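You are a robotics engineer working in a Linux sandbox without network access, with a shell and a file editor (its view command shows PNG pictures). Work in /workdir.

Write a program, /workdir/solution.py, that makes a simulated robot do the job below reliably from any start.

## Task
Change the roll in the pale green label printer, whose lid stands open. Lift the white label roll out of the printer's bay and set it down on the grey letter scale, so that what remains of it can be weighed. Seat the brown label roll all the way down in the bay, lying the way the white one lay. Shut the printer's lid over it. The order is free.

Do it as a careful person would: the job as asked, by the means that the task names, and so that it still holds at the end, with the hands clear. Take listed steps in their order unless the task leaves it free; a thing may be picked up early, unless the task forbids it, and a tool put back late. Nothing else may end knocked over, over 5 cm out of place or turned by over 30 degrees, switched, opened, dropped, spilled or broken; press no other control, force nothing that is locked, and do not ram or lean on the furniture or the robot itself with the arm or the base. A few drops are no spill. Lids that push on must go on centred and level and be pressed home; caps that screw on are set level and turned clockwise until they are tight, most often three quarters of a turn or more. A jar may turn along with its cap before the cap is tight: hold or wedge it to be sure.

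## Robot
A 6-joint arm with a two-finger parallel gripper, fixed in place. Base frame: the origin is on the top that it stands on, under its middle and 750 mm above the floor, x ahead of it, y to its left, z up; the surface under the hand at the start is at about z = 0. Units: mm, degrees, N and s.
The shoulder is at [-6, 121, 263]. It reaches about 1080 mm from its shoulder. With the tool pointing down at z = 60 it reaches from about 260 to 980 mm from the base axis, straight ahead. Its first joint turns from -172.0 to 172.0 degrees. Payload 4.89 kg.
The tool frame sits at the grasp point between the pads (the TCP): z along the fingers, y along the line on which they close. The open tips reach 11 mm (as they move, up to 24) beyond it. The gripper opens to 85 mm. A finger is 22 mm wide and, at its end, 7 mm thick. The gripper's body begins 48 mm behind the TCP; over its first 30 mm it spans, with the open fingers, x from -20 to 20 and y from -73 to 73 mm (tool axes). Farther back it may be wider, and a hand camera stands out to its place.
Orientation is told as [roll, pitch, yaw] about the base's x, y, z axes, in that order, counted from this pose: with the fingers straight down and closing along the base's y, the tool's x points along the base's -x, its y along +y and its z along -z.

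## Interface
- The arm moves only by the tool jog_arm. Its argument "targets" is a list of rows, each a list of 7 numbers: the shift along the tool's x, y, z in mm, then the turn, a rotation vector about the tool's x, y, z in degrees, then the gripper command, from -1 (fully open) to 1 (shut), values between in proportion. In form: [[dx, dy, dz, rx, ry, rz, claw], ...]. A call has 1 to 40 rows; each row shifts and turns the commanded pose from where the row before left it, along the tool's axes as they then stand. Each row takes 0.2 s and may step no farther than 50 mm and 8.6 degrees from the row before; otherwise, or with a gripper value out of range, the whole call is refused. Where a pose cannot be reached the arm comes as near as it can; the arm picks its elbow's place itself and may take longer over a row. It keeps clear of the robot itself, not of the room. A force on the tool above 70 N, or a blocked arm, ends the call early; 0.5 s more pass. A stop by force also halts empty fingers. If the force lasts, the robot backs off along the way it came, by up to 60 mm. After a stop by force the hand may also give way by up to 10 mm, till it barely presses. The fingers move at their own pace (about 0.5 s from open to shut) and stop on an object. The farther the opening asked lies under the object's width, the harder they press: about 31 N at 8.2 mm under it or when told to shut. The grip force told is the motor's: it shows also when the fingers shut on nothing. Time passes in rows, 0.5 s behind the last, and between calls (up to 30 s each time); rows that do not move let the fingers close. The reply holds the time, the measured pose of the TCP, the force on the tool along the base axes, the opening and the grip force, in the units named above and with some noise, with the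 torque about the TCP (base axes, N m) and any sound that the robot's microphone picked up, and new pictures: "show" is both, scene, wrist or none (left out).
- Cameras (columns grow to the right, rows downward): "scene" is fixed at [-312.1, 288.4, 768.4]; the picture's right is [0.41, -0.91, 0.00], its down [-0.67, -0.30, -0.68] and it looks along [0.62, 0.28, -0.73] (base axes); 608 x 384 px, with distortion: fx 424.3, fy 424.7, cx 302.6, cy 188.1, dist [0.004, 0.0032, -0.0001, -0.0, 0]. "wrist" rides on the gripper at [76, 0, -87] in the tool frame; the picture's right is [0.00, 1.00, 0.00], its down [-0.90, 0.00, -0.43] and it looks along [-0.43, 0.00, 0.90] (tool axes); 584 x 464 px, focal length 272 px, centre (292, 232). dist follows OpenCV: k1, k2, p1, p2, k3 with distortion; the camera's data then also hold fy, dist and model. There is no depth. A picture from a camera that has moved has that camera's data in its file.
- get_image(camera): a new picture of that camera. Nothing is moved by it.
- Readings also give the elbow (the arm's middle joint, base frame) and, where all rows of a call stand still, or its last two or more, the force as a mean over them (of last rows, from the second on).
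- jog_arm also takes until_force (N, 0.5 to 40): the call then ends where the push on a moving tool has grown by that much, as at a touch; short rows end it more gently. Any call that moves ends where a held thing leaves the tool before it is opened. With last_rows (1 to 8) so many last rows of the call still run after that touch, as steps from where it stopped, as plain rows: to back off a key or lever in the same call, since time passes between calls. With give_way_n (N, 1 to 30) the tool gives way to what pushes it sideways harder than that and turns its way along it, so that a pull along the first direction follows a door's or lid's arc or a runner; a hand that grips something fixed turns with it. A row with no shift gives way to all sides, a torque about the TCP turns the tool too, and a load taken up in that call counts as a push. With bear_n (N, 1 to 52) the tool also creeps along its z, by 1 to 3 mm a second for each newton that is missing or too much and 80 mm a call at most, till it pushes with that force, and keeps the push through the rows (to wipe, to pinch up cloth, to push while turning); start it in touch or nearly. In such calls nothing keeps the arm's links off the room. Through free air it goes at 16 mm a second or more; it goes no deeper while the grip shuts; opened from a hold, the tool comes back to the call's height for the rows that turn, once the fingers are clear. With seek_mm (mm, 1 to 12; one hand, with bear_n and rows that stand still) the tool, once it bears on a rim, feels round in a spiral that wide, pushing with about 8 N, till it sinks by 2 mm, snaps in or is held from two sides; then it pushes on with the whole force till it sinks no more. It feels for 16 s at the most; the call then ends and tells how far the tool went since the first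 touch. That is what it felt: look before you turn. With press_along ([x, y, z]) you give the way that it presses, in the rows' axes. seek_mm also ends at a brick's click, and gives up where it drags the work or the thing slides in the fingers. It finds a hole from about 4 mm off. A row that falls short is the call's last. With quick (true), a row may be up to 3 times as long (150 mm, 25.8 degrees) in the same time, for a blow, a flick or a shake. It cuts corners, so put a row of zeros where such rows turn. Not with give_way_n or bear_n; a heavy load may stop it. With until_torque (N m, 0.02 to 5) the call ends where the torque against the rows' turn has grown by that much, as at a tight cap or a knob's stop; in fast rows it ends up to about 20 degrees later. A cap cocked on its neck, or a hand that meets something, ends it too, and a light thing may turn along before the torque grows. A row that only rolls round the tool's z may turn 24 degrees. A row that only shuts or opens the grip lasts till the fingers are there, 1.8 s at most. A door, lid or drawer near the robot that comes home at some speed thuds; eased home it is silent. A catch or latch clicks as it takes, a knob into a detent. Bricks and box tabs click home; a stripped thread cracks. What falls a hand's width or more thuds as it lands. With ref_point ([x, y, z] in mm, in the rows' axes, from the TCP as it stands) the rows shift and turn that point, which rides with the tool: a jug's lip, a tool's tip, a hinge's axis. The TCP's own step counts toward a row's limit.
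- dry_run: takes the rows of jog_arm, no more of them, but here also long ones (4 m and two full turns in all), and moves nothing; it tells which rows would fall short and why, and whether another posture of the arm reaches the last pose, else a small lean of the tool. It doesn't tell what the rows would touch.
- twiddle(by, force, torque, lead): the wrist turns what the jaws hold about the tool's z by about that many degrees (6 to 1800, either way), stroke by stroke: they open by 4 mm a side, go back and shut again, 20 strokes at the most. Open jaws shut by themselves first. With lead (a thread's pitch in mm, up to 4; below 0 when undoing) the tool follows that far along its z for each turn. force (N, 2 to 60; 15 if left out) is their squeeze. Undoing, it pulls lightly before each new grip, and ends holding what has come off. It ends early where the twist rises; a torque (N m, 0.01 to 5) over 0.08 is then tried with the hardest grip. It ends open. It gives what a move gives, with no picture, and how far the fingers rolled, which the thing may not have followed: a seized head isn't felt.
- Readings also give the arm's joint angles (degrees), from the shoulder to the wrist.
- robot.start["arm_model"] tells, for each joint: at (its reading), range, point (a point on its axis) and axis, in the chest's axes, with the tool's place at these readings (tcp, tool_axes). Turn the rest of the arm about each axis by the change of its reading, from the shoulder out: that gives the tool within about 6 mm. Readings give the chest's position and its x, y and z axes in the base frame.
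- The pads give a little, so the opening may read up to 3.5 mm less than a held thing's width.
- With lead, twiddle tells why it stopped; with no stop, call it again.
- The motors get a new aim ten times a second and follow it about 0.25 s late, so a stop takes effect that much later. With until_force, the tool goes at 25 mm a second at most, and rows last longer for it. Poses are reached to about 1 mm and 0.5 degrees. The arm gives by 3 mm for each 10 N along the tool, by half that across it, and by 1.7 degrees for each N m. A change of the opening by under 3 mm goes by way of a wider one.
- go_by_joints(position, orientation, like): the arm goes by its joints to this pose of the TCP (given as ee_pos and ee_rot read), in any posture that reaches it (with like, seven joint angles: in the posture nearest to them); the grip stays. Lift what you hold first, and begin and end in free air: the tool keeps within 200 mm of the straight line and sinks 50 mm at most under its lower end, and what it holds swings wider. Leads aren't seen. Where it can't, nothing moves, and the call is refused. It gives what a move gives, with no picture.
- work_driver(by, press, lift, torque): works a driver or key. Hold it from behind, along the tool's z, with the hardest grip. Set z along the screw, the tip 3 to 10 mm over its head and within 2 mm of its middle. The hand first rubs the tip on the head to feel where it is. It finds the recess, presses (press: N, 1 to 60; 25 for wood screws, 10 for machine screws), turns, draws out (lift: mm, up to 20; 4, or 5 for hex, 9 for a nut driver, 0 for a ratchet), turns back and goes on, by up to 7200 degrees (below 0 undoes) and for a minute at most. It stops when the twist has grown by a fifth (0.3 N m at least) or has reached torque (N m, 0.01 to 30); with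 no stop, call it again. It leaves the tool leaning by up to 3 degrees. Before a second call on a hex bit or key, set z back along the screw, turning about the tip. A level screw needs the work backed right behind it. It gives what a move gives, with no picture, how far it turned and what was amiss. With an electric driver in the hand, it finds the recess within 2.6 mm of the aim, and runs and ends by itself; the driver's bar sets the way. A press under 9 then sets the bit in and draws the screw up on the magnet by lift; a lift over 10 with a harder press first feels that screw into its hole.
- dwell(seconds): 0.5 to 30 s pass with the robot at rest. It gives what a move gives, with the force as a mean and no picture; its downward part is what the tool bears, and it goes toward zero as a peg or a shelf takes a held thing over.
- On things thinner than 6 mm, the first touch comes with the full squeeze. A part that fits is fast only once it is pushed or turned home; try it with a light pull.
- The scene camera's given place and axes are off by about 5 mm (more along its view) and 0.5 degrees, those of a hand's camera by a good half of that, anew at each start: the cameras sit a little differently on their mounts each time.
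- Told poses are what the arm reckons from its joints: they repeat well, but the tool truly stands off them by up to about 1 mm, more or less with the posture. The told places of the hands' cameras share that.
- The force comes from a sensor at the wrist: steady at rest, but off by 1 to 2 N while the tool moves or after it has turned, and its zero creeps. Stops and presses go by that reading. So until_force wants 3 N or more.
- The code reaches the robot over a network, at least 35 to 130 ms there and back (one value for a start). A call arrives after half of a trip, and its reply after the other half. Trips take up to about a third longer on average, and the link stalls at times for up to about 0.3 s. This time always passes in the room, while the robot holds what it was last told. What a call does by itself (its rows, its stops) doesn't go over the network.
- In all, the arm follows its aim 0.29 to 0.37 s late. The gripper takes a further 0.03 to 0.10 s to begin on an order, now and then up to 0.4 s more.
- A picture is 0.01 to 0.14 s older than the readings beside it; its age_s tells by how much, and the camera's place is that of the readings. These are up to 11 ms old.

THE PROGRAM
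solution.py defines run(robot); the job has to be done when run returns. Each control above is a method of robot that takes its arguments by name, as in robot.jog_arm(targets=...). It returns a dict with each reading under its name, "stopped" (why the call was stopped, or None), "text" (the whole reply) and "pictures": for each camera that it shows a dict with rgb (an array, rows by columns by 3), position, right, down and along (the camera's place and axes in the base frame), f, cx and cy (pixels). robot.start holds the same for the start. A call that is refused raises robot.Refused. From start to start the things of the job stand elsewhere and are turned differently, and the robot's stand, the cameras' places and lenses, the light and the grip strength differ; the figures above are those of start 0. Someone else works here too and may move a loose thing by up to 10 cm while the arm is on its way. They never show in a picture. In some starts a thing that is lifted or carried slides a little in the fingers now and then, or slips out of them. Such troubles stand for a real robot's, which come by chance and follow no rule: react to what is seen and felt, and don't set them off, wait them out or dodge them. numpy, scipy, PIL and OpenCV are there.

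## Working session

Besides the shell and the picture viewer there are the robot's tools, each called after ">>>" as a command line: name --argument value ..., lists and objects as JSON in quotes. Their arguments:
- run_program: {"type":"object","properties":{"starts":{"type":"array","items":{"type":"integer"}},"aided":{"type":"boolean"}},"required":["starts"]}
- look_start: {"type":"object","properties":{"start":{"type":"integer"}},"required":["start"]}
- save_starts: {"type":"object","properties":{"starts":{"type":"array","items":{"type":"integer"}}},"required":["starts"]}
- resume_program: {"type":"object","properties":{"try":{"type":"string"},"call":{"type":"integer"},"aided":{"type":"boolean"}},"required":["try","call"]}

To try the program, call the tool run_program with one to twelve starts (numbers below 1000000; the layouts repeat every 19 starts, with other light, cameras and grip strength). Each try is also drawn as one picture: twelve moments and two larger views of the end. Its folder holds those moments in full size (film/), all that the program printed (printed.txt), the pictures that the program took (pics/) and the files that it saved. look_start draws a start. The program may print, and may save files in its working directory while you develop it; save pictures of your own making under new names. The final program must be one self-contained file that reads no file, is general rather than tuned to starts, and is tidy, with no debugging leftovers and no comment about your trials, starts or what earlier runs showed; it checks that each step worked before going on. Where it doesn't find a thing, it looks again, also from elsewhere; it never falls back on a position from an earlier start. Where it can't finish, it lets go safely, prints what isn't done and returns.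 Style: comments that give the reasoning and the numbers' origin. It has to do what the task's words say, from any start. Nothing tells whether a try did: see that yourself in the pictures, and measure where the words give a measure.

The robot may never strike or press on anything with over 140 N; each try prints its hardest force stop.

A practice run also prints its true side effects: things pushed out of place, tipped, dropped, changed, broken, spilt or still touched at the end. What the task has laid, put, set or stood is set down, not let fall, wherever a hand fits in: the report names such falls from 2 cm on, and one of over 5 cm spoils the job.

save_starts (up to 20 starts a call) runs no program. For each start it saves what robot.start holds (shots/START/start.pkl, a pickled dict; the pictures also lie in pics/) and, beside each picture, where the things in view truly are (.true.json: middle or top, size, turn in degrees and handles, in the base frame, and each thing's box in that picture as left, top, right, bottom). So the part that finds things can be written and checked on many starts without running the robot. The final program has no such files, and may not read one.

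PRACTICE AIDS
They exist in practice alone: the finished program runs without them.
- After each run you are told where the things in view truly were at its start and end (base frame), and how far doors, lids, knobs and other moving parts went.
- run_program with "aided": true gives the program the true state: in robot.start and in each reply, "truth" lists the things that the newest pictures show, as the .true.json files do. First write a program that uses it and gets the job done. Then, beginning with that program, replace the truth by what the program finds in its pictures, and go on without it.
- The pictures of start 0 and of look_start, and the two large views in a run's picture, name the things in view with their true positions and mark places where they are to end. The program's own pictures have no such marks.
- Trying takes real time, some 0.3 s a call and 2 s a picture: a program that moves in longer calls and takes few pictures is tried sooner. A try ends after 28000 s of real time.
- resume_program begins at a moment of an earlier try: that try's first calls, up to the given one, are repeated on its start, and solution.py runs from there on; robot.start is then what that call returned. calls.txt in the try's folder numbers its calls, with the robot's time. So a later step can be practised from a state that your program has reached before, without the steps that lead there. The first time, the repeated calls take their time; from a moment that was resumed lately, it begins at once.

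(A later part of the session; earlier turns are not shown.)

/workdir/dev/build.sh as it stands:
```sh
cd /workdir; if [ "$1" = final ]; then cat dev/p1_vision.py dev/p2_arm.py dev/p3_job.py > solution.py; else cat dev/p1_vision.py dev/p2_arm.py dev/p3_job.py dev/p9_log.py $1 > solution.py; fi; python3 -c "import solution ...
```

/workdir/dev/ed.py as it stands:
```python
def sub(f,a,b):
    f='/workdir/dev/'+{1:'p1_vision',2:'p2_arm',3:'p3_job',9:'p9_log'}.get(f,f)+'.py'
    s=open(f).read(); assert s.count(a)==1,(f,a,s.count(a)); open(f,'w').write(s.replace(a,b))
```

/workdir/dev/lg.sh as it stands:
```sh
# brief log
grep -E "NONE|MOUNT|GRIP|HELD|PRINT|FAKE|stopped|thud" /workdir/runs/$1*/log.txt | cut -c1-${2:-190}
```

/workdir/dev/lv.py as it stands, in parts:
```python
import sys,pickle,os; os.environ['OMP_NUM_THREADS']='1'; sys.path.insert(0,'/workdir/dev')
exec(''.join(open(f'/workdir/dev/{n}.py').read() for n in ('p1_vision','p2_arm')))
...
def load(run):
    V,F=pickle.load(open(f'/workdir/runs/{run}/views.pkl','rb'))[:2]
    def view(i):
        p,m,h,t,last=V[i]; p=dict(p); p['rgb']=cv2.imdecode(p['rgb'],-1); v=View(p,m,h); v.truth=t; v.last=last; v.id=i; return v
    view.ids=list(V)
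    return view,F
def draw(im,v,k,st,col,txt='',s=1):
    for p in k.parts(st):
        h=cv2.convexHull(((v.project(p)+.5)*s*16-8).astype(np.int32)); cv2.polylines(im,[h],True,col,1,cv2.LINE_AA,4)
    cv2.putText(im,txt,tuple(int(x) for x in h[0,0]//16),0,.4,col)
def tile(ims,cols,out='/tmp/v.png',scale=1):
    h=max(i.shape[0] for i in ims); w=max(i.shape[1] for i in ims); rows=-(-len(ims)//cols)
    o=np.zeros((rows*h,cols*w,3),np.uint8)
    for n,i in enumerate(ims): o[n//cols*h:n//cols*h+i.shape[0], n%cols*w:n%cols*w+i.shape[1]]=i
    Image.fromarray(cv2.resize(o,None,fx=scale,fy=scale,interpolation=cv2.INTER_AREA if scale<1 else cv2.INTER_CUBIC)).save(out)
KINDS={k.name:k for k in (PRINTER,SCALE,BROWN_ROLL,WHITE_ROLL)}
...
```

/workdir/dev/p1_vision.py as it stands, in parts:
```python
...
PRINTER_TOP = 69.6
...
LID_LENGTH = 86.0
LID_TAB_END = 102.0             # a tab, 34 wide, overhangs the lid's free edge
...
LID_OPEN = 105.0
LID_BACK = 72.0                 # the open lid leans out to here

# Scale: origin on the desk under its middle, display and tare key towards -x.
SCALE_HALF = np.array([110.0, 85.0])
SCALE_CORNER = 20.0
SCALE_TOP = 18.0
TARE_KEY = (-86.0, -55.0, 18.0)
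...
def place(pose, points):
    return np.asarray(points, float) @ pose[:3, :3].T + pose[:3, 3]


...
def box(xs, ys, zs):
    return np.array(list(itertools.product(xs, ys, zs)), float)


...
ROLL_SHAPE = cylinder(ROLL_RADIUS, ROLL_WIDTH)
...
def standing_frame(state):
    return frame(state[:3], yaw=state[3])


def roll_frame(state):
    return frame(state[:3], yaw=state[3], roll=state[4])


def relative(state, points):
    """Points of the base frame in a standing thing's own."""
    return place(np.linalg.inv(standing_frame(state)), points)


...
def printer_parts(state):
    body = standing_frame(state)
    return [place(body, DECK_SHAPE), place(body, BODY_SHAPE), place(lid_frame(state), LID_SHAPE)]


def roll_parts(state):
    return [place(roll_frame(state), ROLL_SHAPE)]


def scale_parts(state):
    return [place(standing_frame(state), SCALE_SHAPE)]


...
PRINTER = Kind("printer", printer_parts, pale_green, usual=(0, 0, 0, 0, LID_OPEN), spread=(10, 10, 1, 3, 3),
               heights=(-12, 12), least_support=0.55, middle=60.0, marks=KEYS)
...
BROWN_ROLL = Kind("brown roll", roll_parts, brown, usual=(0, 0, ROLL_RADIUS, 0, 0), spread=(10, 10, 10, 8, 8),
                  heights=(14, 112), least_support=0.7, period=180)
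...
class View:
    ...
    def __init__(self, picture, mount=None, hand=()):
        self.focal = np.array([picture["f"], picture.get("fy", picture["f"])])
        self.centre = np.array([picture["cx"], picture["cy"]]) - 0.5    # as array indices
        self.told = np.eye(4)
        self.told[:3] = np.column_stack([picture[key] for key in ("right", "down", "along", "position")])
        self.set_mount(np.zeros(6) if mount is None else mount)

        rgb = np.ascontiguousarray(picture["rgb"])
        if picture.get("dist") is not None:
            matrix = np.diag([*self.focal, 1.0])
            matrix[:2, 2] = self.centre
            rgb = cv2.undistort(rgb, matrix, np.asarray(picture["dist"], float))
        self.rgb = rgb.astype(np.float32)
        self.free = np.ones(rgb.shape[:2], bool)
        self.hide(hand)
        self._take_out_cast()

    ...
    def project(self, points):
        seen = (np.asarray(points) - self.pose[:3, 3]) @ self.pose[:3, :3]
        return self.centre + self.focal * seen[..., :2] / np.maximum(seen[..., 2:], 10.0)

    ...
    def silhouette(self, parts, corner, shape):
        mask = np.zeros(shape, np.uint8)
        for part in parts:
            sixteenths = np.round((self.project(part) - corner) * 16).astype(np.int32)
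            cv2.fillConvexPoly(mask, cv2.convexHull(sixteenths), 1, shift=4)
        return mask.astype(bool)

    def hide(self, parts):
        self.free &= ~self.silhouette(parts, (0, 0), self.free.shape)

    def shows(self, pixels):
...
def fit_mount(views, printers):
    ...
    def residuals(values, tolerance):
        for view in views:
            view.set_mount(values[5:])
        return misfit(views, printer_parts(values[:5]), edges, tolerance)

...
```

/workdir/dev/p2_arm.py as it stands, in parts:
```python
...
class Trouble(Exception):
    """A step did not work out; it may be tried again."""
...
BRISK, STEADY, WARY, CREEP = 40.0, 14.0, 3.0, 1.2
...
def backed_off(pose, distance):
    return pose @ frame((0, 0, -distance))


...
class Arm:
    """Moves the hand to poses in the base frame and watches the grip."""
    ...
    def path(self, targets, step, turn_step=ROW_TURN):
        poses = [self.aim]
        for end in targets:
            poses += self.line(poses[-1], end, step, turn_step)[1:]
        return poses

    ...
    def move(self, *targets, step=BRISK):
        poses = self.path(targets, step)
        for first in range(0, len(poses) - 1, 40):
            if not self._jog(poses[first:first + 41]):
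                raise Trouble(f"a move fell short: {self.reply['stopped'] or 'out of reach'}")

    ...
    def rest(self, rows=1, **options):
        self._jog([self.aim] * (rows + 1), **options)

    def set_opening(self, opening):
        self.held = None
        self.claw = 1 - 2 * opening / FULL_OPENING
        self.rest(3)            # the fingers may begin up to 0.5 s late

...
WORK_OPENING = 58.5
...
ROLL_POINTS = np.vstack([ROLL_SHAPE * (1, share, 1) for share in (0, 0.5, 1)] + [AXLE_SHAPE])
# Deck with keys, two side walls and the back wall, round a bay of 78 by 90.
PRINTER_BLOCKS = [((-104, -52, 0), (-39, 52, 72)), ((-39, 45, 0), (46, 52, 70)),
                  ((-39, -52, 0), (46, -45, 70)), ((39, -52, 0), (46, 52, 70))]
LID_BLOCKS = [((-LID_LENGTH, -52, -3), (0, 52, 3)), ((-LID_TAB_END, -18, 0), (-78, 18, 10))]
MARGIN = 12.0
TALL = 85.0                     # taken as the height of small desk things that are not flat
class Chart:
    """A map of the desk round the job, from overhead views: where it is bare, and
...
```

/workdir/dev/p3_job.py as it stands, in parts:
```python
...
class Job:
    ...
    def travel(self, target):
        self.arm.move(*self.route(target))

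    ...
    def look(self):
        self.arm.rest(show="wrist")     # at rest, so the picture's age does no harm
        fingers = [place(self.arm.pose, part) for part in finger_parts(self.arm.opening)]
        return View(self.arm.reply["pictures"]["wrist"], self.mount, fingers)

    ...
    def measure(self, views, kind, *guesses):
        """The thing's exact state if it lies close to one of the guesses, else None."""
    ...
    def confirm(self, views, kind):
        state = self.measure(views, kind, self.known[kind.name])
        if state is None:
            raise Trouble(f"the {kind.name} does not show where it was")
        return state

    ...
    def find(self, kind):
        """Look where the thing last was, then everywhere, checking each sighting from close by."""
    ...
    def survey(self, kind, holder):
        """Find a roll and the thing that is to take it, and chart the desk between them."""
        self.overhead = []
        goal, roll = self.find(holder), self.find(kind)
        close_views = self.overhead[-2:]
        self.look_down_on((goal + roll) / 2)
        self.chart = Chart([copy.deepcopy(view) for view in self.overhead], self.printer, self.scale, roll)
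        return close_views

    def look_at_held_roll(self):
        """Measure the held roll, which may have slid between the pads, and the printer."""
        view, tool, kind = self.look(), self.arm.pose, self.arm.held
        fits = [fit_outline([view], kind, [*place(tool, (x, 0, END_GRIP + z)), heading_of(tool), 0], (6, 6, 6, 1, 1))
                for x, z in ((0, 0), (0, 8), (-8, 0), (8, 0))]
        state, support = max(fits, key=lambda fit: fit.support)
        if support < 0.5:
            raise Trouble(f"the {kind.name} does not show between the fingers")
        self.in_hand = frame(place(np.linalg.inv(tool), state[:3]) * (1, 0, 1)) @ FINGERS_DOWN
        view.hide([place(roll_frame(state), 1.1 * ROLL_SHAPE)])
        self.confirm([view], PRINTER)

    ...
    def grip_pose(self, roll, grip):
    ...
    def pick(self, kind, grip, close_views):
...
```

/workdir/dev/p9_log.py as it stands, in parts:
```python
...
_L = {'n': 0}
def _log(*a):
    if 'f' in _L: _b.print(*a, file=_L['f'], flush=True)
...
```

```bash
cd /workdir; for s in 7 3 5; do echo == $s; bash dev/lg.sh 019_start$s; grep -E "move<carry" runs/019_start$s/log.txt | grep -v stopped | cut -c1-120; done
```

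```text
== 7
  MOUNT [ 6.8560e+01  7.5004e+02  2.4000e-01 -9.0000e-01  1.0560e+02] 0.94 [-0.23  0.85 -4.28  0.61 -0.29 -0.02] [[115.0, 750.0, 73.0], 105.0]
  GRIP Grip(across=False, flip=0, lean=0) rel [ 0.4  1.  35.3] -0.0 3.7
42 move<carry<carry_to t 63.1 [-19, 0, 140] [-0.1, -0.2, 0.0] F [-0.1, -0.3, -0.6] w 39.9 0.0  stopped in row 8: the held thing left the tool; th
PRINT the white roll slipped out of the fingers
  GRIP Grip(across=False, flip=0, lean=0) rel [ 0.1 -0.9 35.9] -0.0 1.5
68 move<carry<carry_to t 105.3 [-26, 0, 141] [0.1, 0.0, -0.5] F [-0.4, 0.2, -0.4] w 39.9 0.1  stopped in row 9: the held thing left the tool; th
PRINT the white roll slipped out of the fingers
  GRIP Grip(across=False, flip=180, lean=0) rel [ 0.8 -2.3 35.5] -0.7 -4.3
98 feel<set_down<weigh_white_roll t 162.9 [301, 201, 75] [-0.1, -33.2, 72.0] F [-0.1, 0.4, 1.1] w 52.1 28.9  stopped in row 5: the force on the tool changed by
  GRIP Grip(across=False, flip=0, lean=0) rel [  -4.5 -310.8   26. ] 60.4 0.9
  HELD [ 0.6  0.  34.3] [ 69.9 750.2  88.3] [[70.0, 750.0, 87.0], -91.0, [62.0, 111.0]]
131 feel<lower_into_forks<seat_brown_roll t 231.7 [0, 1, 70] [0.1, 0.0, -1.1] F [-0.2, 0.7, 1.0] w 52.1 28.6  stopped in row 20: the force on the tool changed b
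147 feel<shut_lid<attempt t 270.8 [-12, 0, 96] [0.0, 0.2, -1.1] F [-0.5, -0.9, 1.4] w 58.0 0.0  stopped in row 21: the force on the tool changed b
PRINT done: white roll on the scale
PRINT done: brown roll seated
PRINT done: lid shut
94 move<carry<carry_to t 148.7 [-52, 115, 113] [0.2, 0.0, -1.1] F [0.0, -0.1, -0.4] w 52.1 28.8  
95 move<carry<carry_to t 157.8 [262, 146, 81] [0.1, -27.3, 71.8] F [3.3, 0.7, 2.1] w 52.1 29.4  
96 move<carry<carry_to t 160.1 [301, 201, 80] [0.3, -32.9, 71.8] F [3.3, 0.4, 2.2] w 52.1 28.9  
126 move<carry<carry_to t 216.3 [-51, -115, 87] [0.2, 0.3, -0.6] F [-2.6, -2.4, -3.4] w 52.1 28.9  
127 move<carry<seat_brown_roll t 221.7 [2, 0, 123] [0.2, -0.3, -1.1] F [-2.8, -2.1, -3.1] w 52.1 28.7  
== 3
  MOUNT [ 6.8630e+01  5.9934e+02 -4.0000e-02  7.0000e-02  1.0517e+02] 0.96 [-1.63 -0.64 -2.42 -0.35  0.42  0.2 ] [[115.0, 600.0, 73.0], 105.0]
  GRIP Grip(across=False, flip=0, lean=0) rel [-0.3  1.3 34.8] 0.1 4.4
39 move<carry<carry_to t 63.6 [-9, -1, 133] [3.9, 0.1, 0.7] F [0.6, 0.0, -0.5] w 40.0 0.1  stopped in row 7: the held thing left the tool; th
PRINT the white roll slipped out of the fingers
  GRIP Grip(across=False, flip=0, lean=0) rel [ 0.3  3.8 35.1] 1.4 4.6
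66 feel<set_down<weigh_white_roll t 120.0 [314, 225, 75] [-0.3, -10.1, 69.0] F [-0.1, -0.2, 1.4] w 52.6 30.4  stopped in row 7: the force on the tool changed by
  GRIP Grip(across=False, flip=180, lean=-10) rel [ -74.6 -101.9   25.6] -64.8 0.1
93 move<carry<carry_to t 170.3 [-65, -108, 85] [0.2, 6.5, -40.9] F [0.1, -0.2, -1.1] w 40.0 0.1  stopped in row 9: the held thing left the tool; th
PRINT the brown roll slipped out of the fingers
  GRIP Grip(across=False, flip=180, lean=0) rel [ -71.  -114.8   25.8] -59.6 0.6
  HELD [-0.2  0.  30.7] [ 68.3 598.8  91. ] [[69.0, 599.0, 90.0], 90.0, [59.0, 122.0]]
119 feel<lower_into_forks<seat_brown_roll t 225.4 [0, 1, 66] [0.0, 0.0, 0.2] F [-0.3, 0.1, 0.9] w 51.8 30.6  stopped in row 18: the force on the tool changed b
135 feel<shut_lid<attempt t 263.2 [-11, 0, 95] [0.0, 0.1, -0.1] F [0.0, -0.1, 1.4] w 59.0 0.0  stopped in row 20: the force on the tool changed b
PRINT done: white roll on the scale
PRINT done: brown roll seated
PRINT done: lid shut
62 move<carry<carry_to t 104.7 [-52, 111, 109] [4.6, 0.1, 1.8] F [0.9, -0.6, -0.6] w 52.6 30.9  
63 move<carry<carry_to t 113.8 [260, 139, 86] [0.9, -7.5, 68.9] F [1.7, -1.4, -2.5] w 52.6 31.1  
64 move<carry<carry_to t 116.8 [314, 225, 87] [-0.3, -10.1, 69.1] F [1.0, -1.8, -2.2] w 52.6 30.9  
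114 move<carry<carry_to t 210.1 [-53, -115, 85] [0.1, 0.0, 0.2] F [1.1, -2.4, -1.6] w 51.8 30.4  
115 move<carry<seat_brown_roll t 215.7 [0, 0, 122] [0.0, 0.0, 0.1] F [1.3, -1.2, -2.1] w 51.8 30.9  
== 5
  MOUNT [5.4330e+02 4.4696e+02 6.0000e-02 3.1490e+02 1.0517e+02] 0.92 [ 1.03  0.21  2.83 -0.03  0.03 -0.25] [[576.0, 414.0, 73.0], 105.0]
  GRIP Grip(across=False, flip=180, lean=0) rel [-0.4  0.2 34.6] 0.4 -1.4
43 feel<set_down<weigh_white_roll t 78.4 [312, 225, 73] [0.1, -9.9, 23.9] F [0.2, 0.8, 1.2] w 51.9 42.0  stopped in row 8: the force on the tool changed by
  FIT inspect<find<survey [18, 19] brown roll NONE [769.0, 494.9, 11.1, 126.2, 10.6] sup [0.39, 0.26, 0.26, 0.3, 0.38] 0.4 [[224.0, 214.0, 24.0], -13.0, [0.0, 47.0]]
  GRIP Grip(across=False, flip=180, lean=10) rel [ -60.7 -389.8   25.6] -58.2 0.5
77 move<carry<carry_to t 141.3 [-58, -142, 86] [0.3, -1.4, -45.1] F [0.0, -0.2, -0.7] w 40.0 0.3  stopped in row 32: the held thing left the tool; t
PRINT the brown roll slipped out of the fingers
  GRIP Grip(across=False, flip=180, lean=0) rel [ -59.9 -181.7   25.4] -0.1 0.2
  HELD [ 0.2  0.  30.8] [542.4 447.2  91.2] [[543.0, 447.0, 90.0], 45.0, [67.0, 114.0]]
103 feel<lower_into_forks<seat_brown_roll t 192.7 [0, 1, 66] [-0.1, -0.2, -44.8] F [-0.5, -0.3, -0.6] w 51.9 41.9  stopped in row 19: the force on the tool changed b
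119 feel<shut_lid<attempt t 229.8 [-12, 0, 96] [0.1, 0.0, -45.0] F [0.0, 0.3, 1.0] w 59.2 0.0  stopped in row 21: the force on the tool changed b
PRINT done: white roll on the scale
PRINT done: brown roll seated
PRINT done: lid shut
39 move<carry<carry_to t 63.4 [-53, 115, 114] [0.1, 0.0, -44.1] F [-0.3, 0.0, -1.3] w 51.9 41.9  
40 move<carry<carry_to t 72.2 [261, 144, 84] [0.2, -7.5, 23.8] F [0.1, -0.5, -2.7] w 51.9 41.9  
41 move<carry<carry_to t 75.1 [312, 225, 85] [0.1, -9.9, 23.8] F [0.3, -0.4, -2.7] w 51.9 42.3  
98 move<carry<carry_to t 177.7 [-52, -115, 86] [0.1, -0.2, -44.8] F [-0.2, 0.4, -1.1] w 51.9 41.3  
99 move<carry<seat_brown_roll t 183.0 [0, 0, 123] [0.1, -0.1, -44.8] F [0.2, -0.2, -0.9] w 51.9 41.8  
```

```bash
cd /workdir && for s in 7 3 5; do grep -E "FIT (confirm<pick|inspect).* ok" runs/019_start$s/log.txt | sed -E 's/sup \[[^]]*\]//; s/FIT [a-z_<]* //' | cut -c1-150; done;  python3 dev/lv.py 3 0.8 019_start3:12,13,15
```

```text
  [10, 11] white roll ok [69.0, 751.0, 35.6, -0.9, 3.7]  0.9 [[69.0, 750.0, 34.0], -90.0, [10.0, 58.0]]
  [13] white roll ok [68.0, 749.7, 36.0, -1.1, -0.4]  1.0 [[69.0, 750.0, 34.0], -90.0, [10.0, 58.0]]
  [10, 11, 13] white roll ok [68.8, 750.9, 34.9, -0.1, 3.2]  0.92 [[69.0, 750.0, 34.0], -90.0, [10.0, 58.0]]
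  [15, 16] white roll ok [68.6, 749.1, 36.2, -0.9, 1.5]  0.99 [[68.0, 749.0, 34.0], -90.0, [10.0, 58.0]]
  [18] white roll ok [68.1, 748.8, 36.0, -1.3, -0.5]  1.0 [[68.0, 749.0, 34.0], -90.0, [10.0, 58.0]]
  [15, 16, 18] white roll ok [68.5, 750.0, 35.6, -0.3, 3.3]  0.93 [[68.0, 749.0, 34.0], -90.0, [10.0, 58.0]]
  [20, 21] white roll ok [69.4, 747.8, 35.7, 178.4, -4.3]  0.99 [[69.0, 747.0, 34.0], -91.0, [10.0, 58.0]]
  [23] white roll ok [68.6, 746.8, 36.3, 178.4, 0.3]  1.0 [[69.0, 747.0, 34.0], -91.0, [10.0, 58.0]]
  [20, 21, 23] white roll ok [69.2, 747.8, 35.2, 179.1, -2.9]  0.99 [[69.0, 747.0, 34.0], -91.0, [10.0, 58.0]]
  [25, 26] white roll ok [382.7, 968.9, 43.4, -111.1, 1.8]  0.87 [[380.0, 971.0, 42.0], -18.0, [14.0, 70.0]]
  [29, 30] brown roll ok [59.3, 439.3, 25.4, 59.6, 0.9]  0.92 [[59.0, 439.0, 24.0], -30.0, [0.0, 47.0]]
  [32] brown roll ok [59.4, 438.8, 25.1, 59.5, -0.2]  0.94 [[59.0, 439.0, 24.0], -30.0, [0.0, 47.0]]
  [29, 30, 32] brown roll ok [59.2, 439.1, 25.1, 59.8, 0.7]  0.91 [[59.0, 439.0, 24.0], -30.0, [0.0, 47.0]]
  [35, 36] brown roll ok [69.1, 751.6, 34.9, -2.3, 4.6]  0.99 [[69.0, 750.0, 34.0], -91.0, [10.0, 58.0]]
  [40, 41] white roll ok [382.3, 968.9, 43.6, 69.5, -1.4]  0.86 [[380.0, 971.0, 42.0], -18.0, [14.0, 70.0]]
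  [10, 11] white roll ok [68.3, 600.6, 34.8, 0.2, 4.4]  0.98 [[69.0, 600.0, 34.0], -90.0, [10.0, 58.0]]
  [13] white roll ok [68.3, 599.5, 34.9, 0.3, 0.7]  0.84 [[69.0, 600.0, 34.0], -90.0, [10.0, 58.0]]
  [10, 11, 13] white roll ok [68.4, 600.5, 34.9, 0.9, 4.0]  0.91 [[69.0, 600.0, 34.0], -90.0, [10.0, 58.0]]
  [15, 16] white roll ok [68.9, 603.2, 35.0, 1.4, 4.6]  0.94 [[69.0, 602.0, 34.0], -89.0, [10.0, 58.0]]
  [18] white roll ok [68.6, 602.2, 35.0, 1.7, 1.7]  0.9 [[69.0, 602.0, 34.0], -89.0, [10.0, 58.0]]
  [15, 16, 18] white roll ok [68.9, 603.1, 34.5, 2.0, 4.4]  0.93 [[69.0, 602.0, 34.0], -89.0, [10.0, 58.0]]
  [20, 21] white roll ok [385.9, 833.8, 43.9, 70.5, 2.8]  0.85 [[387.0, 835.0, 42.0], -21.0, [18.0, 65.0]]
  [23, 24] brown roll ok [-5.8, 497.1, 25.5, 115.3, 0.1]  0.98 [[-6.0, 498.0, 24.0], 25.0, [0.0, 47.0]]
  [26] brown roll ok [-5.8, 497.7, 25.7, 115.4, -0.2]  1.0 [[-6.0, 498.0, 24.0], 25.0, [0.0, 47.0]]
  [23, 24, 26] brown roll ok [-5.9, 497.4, 25.0, 115.3, 0.3]  0.99 [[-6.0, 498.0, 24.0], 25.0, [0.0, 47.0]]
  [28, 29] brown roll ok [-2.4, 484.0, 25.9, 120.5, 0.6]  0.98 [[-2.0, 485.0, 24.0], 30.0, [-7.0, 55.0]]
  [31] brown roll ok [-2.7, 484.5, 25.8, 120.5, 0.3]  1.0 [[-2.0, 485.0, 24.0], 30.0, [-7.0, 55.0]]
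  [28, 29, 31] brown roll ok [-2.6, 484.2, 25.2, 120.4, 0.4]  0.99 [[-2.0, 485.0, 24.0], 30.0, [-7.0, 55.0]]
  [34, 35] brown roll ok [69.9, 600.9, 33.6, 0.7, 4.0]  0.96 [[70.0, 600.0, 34.0], 90.0, [0.0, 67.0]]
  [39, 40] white roll ok [385.9, 834.2, 43.3, 70.0, 2.5]  0.81 [[387.0, 835.0, 42.0], -21.0, [18.0, 65.0]]
  [10, 11] white roll ok [543.2, 447.4, 34.6, 135.3, -1.4]  0.93 [[543.0, 447.0, 34.0], -135.0, [10.0, 58.0]]
  [13] white roll ok [543.0, 446.8, 34.5, 135.1, 0.1]  1.0 [[543.0, 447.0, 34.0], -135.0, [10.0, 58.0]]
  [10, 11, 13] white roll ok [543.6, 447.6, 35.1, 135.7, -3.1]  0.91 [[543.0, 447.0, 34.0], -135.0, [10.0, 58.0]]
  [15, 16] white roll ok [929.8, 389.4, 43.0, -154.2, -2.9]  0.88 [[931.0, 389.0, 42.0], -67.0, [18.0, 65.0]]
  [21, 22] brown roll ok [223.7, 214.8, 24.9, 76.6, 0.5]  0.98 [[224.0, 214.0, 24.0], -13.0, [0.0, 47.0]]
  [24] brown roll ok [223.7, 215.5, 25.0, 76.5, 0.3]  1.0 [[224.0, 214.0, 24.0], -13.0, [0.0, 47.0]]
  [21, 22, 24] brown roll ok [223.9, 214.9, 24.1, 76.9, -0.6]  0.99 [[224.0, 214.0, 24.0], -13.0, [0.0, 47.0]]
  [26, 27] brown roll ok [371.6, 361.1, 24.9, 134.8, 0.2]  0.99 [[372.0, 361.0, 24.0], 45.0, [0.0, 47.0]]
  [29] brown roll ok [371.6, 361.5, 25.1, 134.7, -0.0]  1.0 [[372.0, 361.0, 24.0], 45.0, [0.0, 47.0]]
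  [26, 27, 29] brown roll ok [371.7, 361.3, 24.7, 134.8, -0.2]  1.0 [[372.0, 361.0, 24.0], 45.0, [0.0, 47.0]]
  [32, 33] brown roll ok [545.0, 448.1, 33.6, 136.0, -3.5]  0.96 [[544.0, 447.0, 34.0], 45.0, [10.0, 58.0]]
  [37, 38] white roll ok [929.6, 389.3, 43.2, 25.6, 2.7]  0.88 [[931.0, 389.0, 42.0], -67.0, [18.0, 65.0]]
```

```bash
cd /workdir && cat > dev/zoom.py <<'EOF'
# zoom.py cols run:id,id... : crops round the best roll fit
import sys; sys.path.insert(0,'/workdir/dev')
from lv import *
ims=[]
for a in sys.argv[2:]:
    run,ids=a.split(':'); view,F=load(run)
    for i in map(int,ids.split(',')):
        v=view(i); fs=[f for f in F if i in f[1] and 'roll' in f[2]]; f=max(fs,key=lambda f:f[5].min())
        s=3; im=cv2.resize(v.rgb.astype(np.uint8),None,fx=s,fy=s,interpolation=cv2.INTER_CUBIC)
        draw(im,v,KINDS[f[2]],f[4],(255,0,0),'',s)
        c,r=(v.project(f[4][:3])*s).astype(int); im=np.pad(im,((200,200),(200,200),(0,0)))[r+40:r+360,c+40:c+360].copy()
        cv2.putText(im,'%d %.2f sl %.0f z %.0f'%(i,f[5][0],f[4][4],f[4][2]),(5,15),0,.5,(255,255,0)); ims.append(im)
tile(ims,int(sys.argv[1]))
EOF
python3 dev/zoom.py 4 019_start3:10,11,13,34,35 019_start7:35,36,25
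```

```text
(no output)
```

View /tmp/v.png

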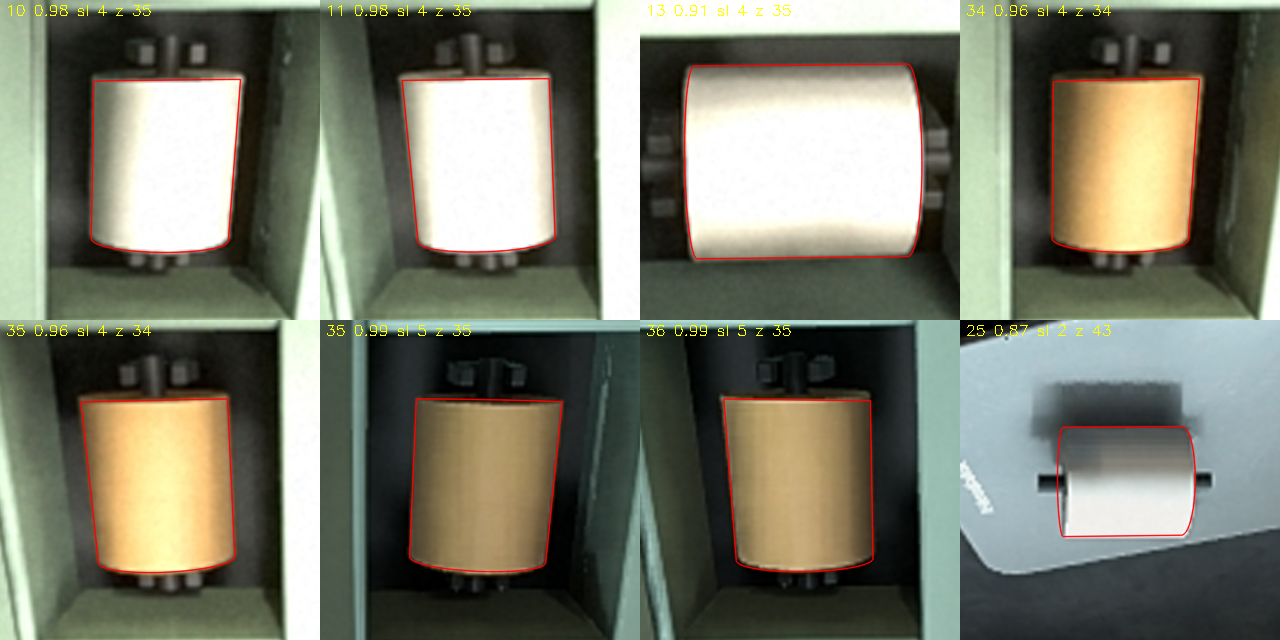

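```bash
cd /workdir && python3 - <<'EOF'
import sys; sys.path.insert(0,'dev')
from ed import sub
sub(3,'''    def confirm(self, views, kind):
        state = self.measure(views, kind, self.known[kind.name])''','''    def confirm(self, view, kind):
        state = self.measure([view], kind, self.known[kind.name])''')
sub(3,'''        close_views = self.overhead[-2:]
''','')
sub(3,'''        return close_views
''','')
sub(3,'self.confirm([view], PRINTER)','self.confirm(view, PRINTER)')
sub(3,'def pick(self, kind, grip, close_views):','def pick(self, kind, grip):')
sub(3,'''        self.travel(backed_off(self.grip_pose(self.known[kind.name], grip), 70))
        self.arm.set_opening(WORK_OPENING)
        view, before = self.look(), self.known[kind.name]
        if np.linalg.norm((self.confirm([view], kind) - before)[:3]) > 8:
            raise Trouble(f"the {kind.name} has moved")
        self.known[kind.name] = before
        roll = self.confirm([*close_views, view], kind)
''','''        before = self.known[kind.name]
        self.travel(backed_off(self.grip_pose(before, grip), 70))
        self.arm.set_opening(WORK_OPENING)
        roll = self.confirm(self.look(), kind)
        if np.linalg.norm((roll - before)[:3]) > 8:
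            raise Trouble(f"the {kind.name} has moved")
''')
sub(3,'''            close_views = self.survey(kind, holder)''','''            self.survey(kind, holder)''')
sub(3,'self.pick(kind, grip, close_views)','self.pick(kind, grip)')
sub(3,'''        printer, roll = self.find(PRINTER), self.find(BROWN_ROLL)
''','''        self.arm.move(backed_off(self.arm.aim, 45), step=STEADY)
        view = self.look()
        printer, roll = self.confirm(view, PRINTER), self.confirm(view, BROWN_ROLL)
''')
sub(9,"np.round(r[0].state, 2)","np.round(r[0].state, 1).tolist()")
EOF
cat > dev/fake.py <<'EOF'

# ===== dev only: drop the roll at random places
_rng = np.random.default_rng()
_jog0 = Arm._jog
_F = {'left': None, 'n': {}}
_MAX = {'white roll': 8, 'brown roll': 5}
def _jog(self, poses, **o):
    j = _L['job']
    if not self.held: _F['left'] = None
    elif not o and _F['n'].get(self.held.name, 0) < _MAX[self.held.name]:
        if _F['left'] is None: _F['left'] = _rng.uniform(25, 120)
        for k in range(1, len(poses)):
            a, b = [(p @ j.in_hand)[:3, 3] for p in poses[k - 1:k + 1]]
            if relative(j.printer, b)[1] > -110: _F['left'] -= np.hypot(*(a - b)[:2])
            if _F['left'] <= 0:
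                name = self.held.name; _F['n'][name] = _F['n'].get(name, 0) + 1; _F['left'] = None
                _jog0(self, poses[:k + 1])
                _log('FAKE', name, np.round(relative(j.printer, b)))
                self.robot.jog_arm(targets=[[0] * 6 + [1 - 2 * (self.held_width + 4) / 85]] * 3)
                return _jog0(self, [self.aim] * 4)
    return _jog0(self, poses, **o)
Arm._jog = _jog
EOF
bash dev/build.sh dev/fake.py
```

```text
(no output)
```

>>> run_program --starts '[1,2]' --aided true

```text
start 1: the program ran to its end; ended at 835 s after 450 calls; force stops 0; side effects: none; picture: runs/020_start1/film.png
truly, at the start (base frame, mm): white label roll middle [473.0, 376.0, 34.0], turned -135.0 degrees; letter scale pan top [858.0, 316.0, 18.0], turned -135.0 degrees; kraft label roll middle [240.0, 266.0, 24.0], turned -128.0 degrees; roll bay top [473.0, 376.0, 8.0], turned -135.0 degrees; label printer lid middle [514.0, 334.0, 117.0], turned to 105.0 degrees (shut 0.0, open 105.0); tape dispenser middle [548.0, 110.0, 36.0], turned -49.0 degrees; label printer plug middle [573.0, 233.0, 22.0], turned -135.0 degrees; label printer cord middle [545.0, 301.0, 34.0]; bird bookmark middle [344.0, -12.0, 15.0], turned -135.0 degrees; print key middle [398.0, 415.0, 70.0], slid to -0.0 (shut 0.0, open 2.0); metal feather bookmark middle [405.0, -85.0, 16.0], turned -135.0 degrees; zebra bookmark middle [291.0, -38.0, 15.0], turned -135.0 degrees; wrapped notebook middle [335.0, -53.0, 8.0], turned -135.0 degrees; ink pad middle [683.0, 118.0, 8.0], turned -135.0 degrees; highlighter cap middle [450.0, -105.0, 6.0], turned -135.0 degrees; label printer middle [435.0, 413.0, 35.0], turned -135.0 degrees
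truly, at the end (base frame, mm): white label roll middle [859.0, 315.0, 42.0], turned -68.0 degrees; letter scale pan top [858.0, 316.0, 18.0], turned -135.0 degrees; label printer lid middle [474.0, 376.0, 73.0], turned to -0.0 degrees (shut 0.0, open 105.0); letter scale middle [845.0, 329.0, 9.0], turned -135.0 degrees; letter scale tare button middle [745.0, 351.0, 19.0], slid to -0.0 (shut 0.0, open 2.0); stapler arm middle [809.0, 519.0, 41.0], turned to -0.0 degrees (shut 0.0, open 9.0); rubber stamp middle [700.0, 417.0, 39.0], turned -135.0 degrees; stapler middle [810.0, 520.0, 16.0], turned -129.0 degrees; ink pad middle [765.0, 199.0, 8.0], turned -135.0 degrees; dial middle [1068.0, 120.0, 198.0], turned to 0.0 degrees (shut 0.0, open 355.0); timer middle [1068.0, 120.0, 167.0], turned -135.0 degrees; tapes drawer middle [1064.0, 133.0, 100.0], slid to 0.0 (shut 0.0, open 110.0); badge press plunger middle [1032.0, 637.0, 163.0], slid to -0.0 (shut 0.0, open 46.0); rose badge blank middle [909.0, 612.0, 3.0], turned -135.0 degrees; trinket dish middle [993.0, 46.0, 162.0], turned -135.0 degrees; label printer plug middle [572.0, 233.0, 22.0], turned -136.0 degrees
truly, parts that move: label printer lid turns from 0 (shut) to 105 (open) degrees: 105 at the start, -0 to 105 on the way, -0 at the end; print key slides from 0 (shut) to 2 (open) mm: -0 at the start, -0 to -0 on the way, -0 at the end; printer power key slides from 0 (shut) to 2 (open) mm: -0 at the start, -0 to -0 on the way, -0 at the end; letter scale tare button slides from 0 (shut) to 2 (open) mm: -0 at the start, -0 to -0 on the way, -0 at the end; stapler arm turns from 0 (shut) to 9 (open) degrees: -0 at the start, -0 to -0 on the way, -0 at the end; dial turns from 0 (shut) to 355 (open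) degrees: 0 at the start, 0 to 0 on the way, 0 at the end; tapes drawer slides from 0 (shut) to 110 (open) mm: 0 at the start, 0 to 0 on the way, 0 at the end; clips drawer slides from 0 (shut) to 110 (open) mm: 0 at the start, 0 to 0 on the way, 0 at the end
the white roll slipped out of the fingers
the white roll slipped out of the fingers
the white roll slipped out of the fingers
the white roll slipped out of the fingers
the fingers did not close squarely on the white roll
the white roll slipped out of the fingers
the white roll slipped out of the fingers
the white roll slipped out of the fingers
the white roll slipped out of the fingers
the white roll slipped out of the fingers
the white roll slipped out of the fingers
the brown roll slipped out of the fingers
the brown roll slipped out of the fingers
the brown roll slipped out of the fingers
the brown roll slipped out of the fingers
done: white roll on the scale
done: brown roll seated
done: lid shut

start 2: the program ran to its end; ended at 688 s after 394 calls; force stops 0; side effects: none; picture: runs/020_start2/film.png
truly, at the start (base frame, mm): white label roll middle [69.0, 650.0, 34.0], turned -90.0 degrees; letter scale pan top [383.0, 880.0, 18.0], turned -90.0 degrees; kraft label roll middle [77.0, 415.0, 24.0], turned 51.0 degrees; label printer lid middle [127.0, 650.0, 117.0], turned to 105.0 degrees (shut 0.0, open 105.0); tape dispenser middle [310.0, 515.0, 36.0], turned -4.0 degrees; label printer plug middle [240.0, 620.0, 22.0], turned -90.0 degrees; ink pad middle [400.0, 616.0, 8.0], turned -90.0 degrees; empty wrapper middle [462.0, 422.0, 1.0], its own corners [[436.0, 467.0, 0.0], [459.0, 370.0, 1.0], [488.0, 377.0, 1.0], [465.0, 474.0, 1.0]], 100% lying open; metal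 feather bookmark middle [346.0, 276.0, 16.0], turned -90.0 degrees; bird bookmark middle [252.0, 284.0, 15.0], turned -90.0 degrees; highlighter cap middle [393.0, 294.0, 6.0], turned -90.0 degrees; acrylic organiser middle [555.0, 446.0, 75.0], turned -90.0 degrees; label printer cord middle [173.0, 648.0, 34.0]; highlighter cap middle [409.0, 293.0, 6.0], turned -90.0 degrees; glue stick middle [535.0, 620.0, 49.0], turned -90.0 degrees; wrapped notebook middle [274.0, 249.0, 8.0], turned -90.0 degrees
truly, at the end (base frame, mm): white label roll middle [385.0, 884.0, 42.0], turned -20.0 degrees; letter scale pan top [383.0, 880.0, 18.0], turned -90.0 degrees; kraft label roll middle [70.0, 650.0, 34.0], turned -90.0 degrees; label printer lid middle [70.0, 650.0, 73.0], turned to -0.0 degrees (shut 0.0, open 105.0); letter scale tare button middle [279.0, 825.0, 19.0], slid to -0.0 (shut 0.0, open 2.0); rubber stamp middle [200.0, 840.0, 39.0], turned -90.0 degrees; letter scale middle [365.0, 880.0, 9.0], turned -90.0 degrees; ink pad middle [402.0, 731.0, 8.0], turned -91.0 degrees; stapler arm middle [205.0, 989.0, 41.0], turned to -0.0 degrees (shut 0.0, open 9.0); stapler middle [205.0, 990.0, 16.0], turned -84.0 degrees; label printer plug middle [240.0, 619.0, 22.0], turned -92.0 degrees; label printer cord middle [173.0, 648.0, 34.0]; ink pad middle [400.0, 616.0, 8.0], turned -90.0 degrees; glue stick middle [535.0, 620.0, 49.0], turned -90.0 degrees; trinket dish middle [670.0, 785.0, 162.0], turned -90.0 degrees; dial middle [670.0, 890.0, 198.0], turned to 0.0 degrees (shut 0.0, open 355.0)
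truly, parts that move: label printer lid turns from 0 (shut) to 105 (open) degrees: 105 at the start, -0 to 105 on the way, -0 at the end; printer power key slides from 0 (shut) to 2 (open) mm: -0 at the start, -0 to -0 on the way, -0 at the end; print key slides from 0 (shut) to 2 (open) mm: -0 at the start, -0 to -0 on the way, -0 at the end; letter scale tare button slides from 0 (shut) to 2 (open) mm: -0 at the start, -0 to -0 on the way, -0 at the end; stapler arm turns from 0 (shut) to 9 (open) degrees: -0 at the start, -0 to -0 on the way, -0 at the end; dial turns from 0 (shut) to 355 (open) degrees: 0 at the start, 0 to 0 on the way, 0 at the end; clips drawer slides from 0 (shut) to 110 (open) mm: 0 at the start, 0 to 0 on the way, 0 at the end; tapes drawer slides from 0 (shut) to 110 (open) mm: 0 at the start, 0 to 0 on the way, 0 at the end
the white roll slipped out of the fingers
the white roll does not show where it was
the white roll slipped out of the fingers
the white roll slipped out of the fingers
the white roll slipped out of the fingers
the white roll slipped out of the fingers
the white roll slipped out of the fingers
the white roll slipped out of the fingers
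the white roll slipped out of the fingers
the brown roll slipped out of the fingers
the brown roll slipped out of the fingers
the brown roll slipped out of the fingers
done: white roll on the scale
done: brown roll seated
done: lid shut
```

```bash
cd /workdir; cat > dev/lg.sh <<'EOF'
# brief log
grep -E "NONE|GRIP|HELD|PRINT|FAKE|stopped" /workdir/runs/$1/log.txt | grep -vE "slipped out|PRINT done|shut_lid" | sed -E 's/\] \[[-0-9., ]*\] F/] F/; s/stopped in row [0-9]+: the//; s/Grip\(across=//; s/sup \[[^]]*\]//' | cut -c1-${2:-150}
EOF
for s in 1 2; do echo == $s; bash dev/lg.sh 020_start$s; done
```

```text
== 1
  GRIP False, flip=0, lean=0) rel [-0.2  0.6 35.8] -0.0 2.9
38 move<carry<carry_to t 65.6 [-20, 0, 141] F [0.0, -0.1, -0.6] w 40.0 0.0   held thing left the tool; th
  GRIP False, flip=180, lean=0) rel [-0.1  1.5 36.6] -1.6 -3.5
FAKE white roll [-36.   1. 111.]
  GRIP False, flip=180, lean=0) rel [ 1.  -3.2 35.6] 0.2 -1.7
  GRIP False, flip=180, lean=0) rel [ 1.4 -1.1 35.5] 0.1 -4.8
FAKE white roll [-52.  61. 111.]
  GRIP False, flip=180, lean=0) rel [-48.1 149.2  25.8] -1.4 2.3
PRINT the fingers did not close squarely on the white roll
  GRIP False, flip=0, lean=0) rel [ -0.6 220.7  27.4] 86.3 1.6
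FAKE white roll [ 37. 144.  56.]
  GRIP False, flip=0, lean=0) rel [ 35.3 136.5  26.7] 66.6 -1.3
FAKE white roll [122.  93.  86.]
  GRIP True, flip=180, lean=-20) rel [123.3  91.9  26.2] 63.1 0.5
FAKE white roll [149.  69.  56.]
  GRIP False, flip=0, lean=-10) rel [150.2  70.6  26.3] 64.0 0.6
FAKE white roll [240. 124.  56.]
  GRIP False, flip=0, lean=0) rel [204.1  24.9  26.1] 69.6 2.6
FAKE white roll [204.  49.  56.]
  GRIP False, flip=0, lean=0) rel [205.5  49.4  26.1] 66.6 1.9
  GRIP False, flip=0, lean=0) rel [206.9  48.5  26.1] 66.5 1.8
295 feel<set_down<weigh_white_roll t 525.5 [314, 231, 80] F [-0.2, -0.1, 0.3] w 52.0 26.3   force on the tool changed by
  FIT inspect<find<survey [73, 74] brown roll NONE [707.0, 412.7, 16.6, 137.0, -22.3]  0.47 [[240.0, 266.0, 24.0], -128.0, [0.0, 47.0]]
  GRIP False, flip=180, lean=0) rel [ -85.8 -240.5   24.2] 6.7 -5.2
327 move<carry<carry_to t 590.6 [-53, -120, 86] F [-0.3, 0.3, 0.5] w 40.0 0.2   held thing left the tool; t
  GRIP False, flip=180, lean=0) rel [ -51.5 -159.3   25.6] 0.1 -0.3
  FIT inspect<find<survey [86, 87] brown roll NONE [296.6, 505.0, 1.2, 130.0, -15.9]  0.45 [[319.0, 276.0, 24.0], 58.0, [-2.0, 50.0]]
  GRIP False, flip=180, lean=0) rel [ -37.7 -178.4   25.9] 13.6 -2.2
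FAKE brown roll [-52. -36. 111.]
  GRIP False, flip=180, lean=0) rel [-54.1 -35.6  94.2] -1.5 1.1
FAKE brown roll [-52.  -1. 111.]
  GRIP False, flip=180, lean=0) rel [-50.2   0.8  93.5] -2.3 -4.4
  HELD [ 0.5  0.  30.8] [473.3 375.2  91.1] [[473.0, 375.0, 91.0], 45.0, [67.0, 115.0]]
425 feel<lower_into_forks<seat_brown_roll t 776.9 [0, 0, 66] F [0.0, 0.1, 1.1] w 52.0 25.7   force on the tool changed b
== 2
  GRIP False, flip=0, lean=0) rel [-0.6  0.9 34.7] -0.1 3.3
39 move<carry<carry_to t 64.3 [-49, 0, 141] F [-0.1, 0.1, -0.4] w 40.0 0.0   held thing left the tool; t
  GRIP False, flip=0, lean=-10) rel [-15.6   1.9  29. ] 0.4 1.0
  FIT confirm<pick<fetch [18] white roll NONE [56.6, 650.3, 35.5, 0.2, 1.5]  0.67 [[52.0, 650.0, 32.0], -90.0, [0.0, 64.0]]
PRINT the white roll does not show where it was
  GRIP False, flip=0, lean=-10) rel [-16.5   1.3  31.7] -0.1 2.4
FAKE white roll [-52.  36. 111.]
  GRIP False, flip=0, lean=0) rel [-54.3  35.8  94.1] 1.9 -1.3
FAKE white roll [-24. 130.  56.]
  GRIP False, flip=0, lean=0) rel [-24.1 129.1  26.9] 25.2 -1.6
FAKE white roll [ 71. 115.  86.]
  GRIP False, flip=0, lean=-10) rel [ 71.2 114.6  27.6] 73.5 5.0
FAKE white roll [163.  82.  56.]
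  GRIP False, flip=0, lean=0) rel [167.3  89.6  26.6] 69.6 -0.8
FAKE white roll [242. 123.  56.]
  FIT inspect<find<survey [45, 46] white roll NONE [291.1, 818.6, 17.3, 98.8, 43.2]  0.46 [[260.0, 664.0, 24.0], -25.0, [-7.0, 55.0]]
  GRIP False, flip=0, lean=0) rel [191.5  12.5  26.1] 64.9 -0.1
FAKE white roll [219.  97.  56.]
  GRIP False, flip=0, lean=0) rel [224.4 109.3  27.3] 71.1 3.1
236 move<carry<carry_to t 382.7 [255, 134, 87] F [0.3, -0.1, -0.8] w 40.0 0.0   held thing left the tool; th
  FIT inspect<find<survey [57, 58] white roll NONE [291.5, 817.7, 22.0, 95.9, 38.3]  0.45 [[270.0, 674.0, 24.0], -18.0, [0.0, 49.0]]
  GRIP False, flip=0, lean=0) rel [200.5  22.   27.1] 72.3 2.5
265 feel<set_down<weigh_white_roll t 433.7 [313, 223, 75] F [0.1, 0.1, 0.7] w 51.8 30.8   force on the tool changed by
  FIT inspect<find<survey [67, 68] brown roll NONE [209.1, 839.7, 12.7, 1.1, -2.0]  0.44 [[77.0, 415.0, 24.0], 51.0, [0.0, 47.0]]
  GRIP False, flip=180, lean=0) rel [   8.3 -233.2   25.6] -39.3 -7.3
FAKE brown roll [-52. -80. 111.]
  GRIP False, flip=0, lean=0) rel [ -54.  -180.4   25.8] -1.2 -0.1
321 move<carry<carry_to t 538.9 [-55, -181, 76] F [-0.4, 0.3, -0.1] w 40.0 0.1   held thing left the tool; th
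  GRIP False, flip=0, lean=0) rel [ -54.1 -176.7   23.9] -0.5 3.2
FAKE brown roll [-52. -45. 111.]
  GRIP False, flip=0, lean=0) rel [-52.4 -43.7  94.6] 0.7 -0.8
  HELD [-0.6  0.  31.1] [ 70.1 649.7  90.6] [[69.0, 650.0, 90.0], -90.0, [66.0, 114.0]]
370 feel<lower_into_forks<seat_brown_roll t 631.4 [0, 0, 66] F [-0.3, 0.6, 0.2] w 51.8 30.5   force on the tool changed b
```

```bash
cd /workdir && grep -n -B8 "did not close squarely" runs/020_start1/log.txt | cut -c1-170; python3 - <<'EOF'
import sys; sys.path.insert(0,'dev')
from ed import sub
sub(1,'''        self.free = np.ones(rgb.shape[:2], bool)
        self.hide(hand)
''','''        self.free = ~self.silhouette(hand, (0, 0), rgb.shape[:2])
''')
sub(1,'''    def hide(self, parts):
        self.free &= ~self.silhouette(parts, (0, 0), self.free.shape)
''','''    def without(self, parts):
        view = copy.copy(self)
        view.free = self.free & ~self.silhouette(parts, (0, 0), self.free.shape)
        return view
''')
sub(1,'''def roll_parts(state):''','''def rim_parts(printer):
    """The tops of deck and walls, which can hide some of a roll."""
    return [place(standing_frame(printer), box((low[0], high[0]), (low[1], high[1]), (PRINTER_TOP,)))
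            for low, high in PRINTER_BLOCKS]


def roll_parts(state):''')
sub(2,'''# Deck with keys, two side walls and the back wall, round a bay of 78 by 90.
PRINTER_BLOCKS = [((-104, -52, 0), (-39, 52, 72)), ((-39, 45, 0), (46, 52, 70)),
                  ((-39, -52, 0), (46, -45, 70)), ((39, -52, 0), (46, 52, 70))]
LID_BLOCKS = [((-LID_LENGTH, -52, -3), (0, 52, 3)), ((-LID_TAB_END, -18, 0), (-78, 18, 10))]
''','')
sub(1,'''LID_BACK = 72.0                 # the open lid leans out to here
''','''LID_BACK = 72.0                 # the open lid leans out to here
# Lowest and highest corners: deck with keys, side walls and back wall, round a bay of 78 by 90.
PRINTER_BLOCKS = [((-104, -52, 0), (-39, 52, 72)), ((-39, 45, 0), (46, 52, 70)),
                  ((-39, -52, 0), (46, -45, 70)), ((39, -52, 0), (46, 52, 70))]
LID_BLOCKS = [((-LID_LENGTH, -52, -3), (0, 52, 3)), ((-LID_TAB_END, -18, 0), (-78, 18, 10))]
''')
sub(2,'''        for view in views:
            view.hide([*printer_parts(printer), *scale_parts(scale), place(roll_frame(roll), 1.15 * ROLL_SHAPE)])
''','''        known = [*printer_parts(printer), *scale_parts(scale), place(roll_frame(roll), 1.15 * ROLL_SHAPE)]
        for view in (view.without(known) for view in views):
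''')
sub(3,'Chart([copy.deepcopy(view) for view in self.overhead],','Chart(self.overhead,')
sub(3,'''        view.hide([place(roll_frame(state), 1.1 * ROLL_SHAPE)])
        self.confirm(view, PRINTER)''','''        self.confirm(view.without([place(roll_frame(state), 1.1 * ROLL_SHAPE)]), PRINTER)''')
sub(3,'roll = self.confirm(self.look(), kind)','roll = self.confirm(self.look().without(rim_parts(self.printer) if before[2] < 45 else []), kind)')
EOF
cat > dev/fake2.py <<'EOF'

# ===== dev only: drop the brown roll into the bay once
_lh2 = Job.look_at_held_roll
def _h2(self):
    if not _L.get('dropped'):
        _L['dropped'] = True; _log('FAKE', self.held_at)
        self.robot.jog_arm(targets=[[0] * 6 + [1 - 2 * (52 + 4) / 85]] * 3)
        self.arm.rest(3)
    _lh2(self)
Job.look_at_held_roll = _h2
EOF
bash dev/build.sh dev/fake2.py
```

```text
137-  GRIP Grip(across=False, flip=180, lean=0) rel [-48.1 149.2  25.8] -1.4 2.3
138-120 move<travel<pick t 220.7 [-48, 150, 125] [0.3, -0.2, -46.4] F [0.5, 0.2, 0.4] w 85.3 0.0  
139-121 rest<set_opening<pick t 222.3 [-48, 150, 125] [0.3, -0.2, -46.4] F [0.9, 0.1, 0.3] w 58.0 0.0  
140-122 rest<look<pick t 223.3 [-48, 150, 125] [0.3, -0.2, -46.4] F [1.1, 0.2, 0.2] w 58.0 0.0  
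141-  FIT confirm<pick<fetch [33] white roll ok [544.6, 516.1, 26.4, 133.1, 0.3] sup [1.0] 1.0 [[545.0, 516.0, 24.0], 43.0, [-1.0, 49.0]]
142-123 move<pick<fetch t 224.6 [-50, 149, 105] [0.1, 0.3, -47.0] F [0.6, 0.4, 0.2] w 58.0 0.0  
143-124 feel<pick<fetch t 228.8 [-50, 150, 57] [0.1, 0.3, -47.0] F [-0.4, -0.6, -0.2] w 58.0 0.0  
144-125 rest<set_opening<take_hold t 230.4 [-50, 150, 57] [0.1, 0.3, -47.0] F [0.0, -0.4, -0.3] w 40.0 0.1  
145:PRINT the fingers did not close squarely on the white roll
```

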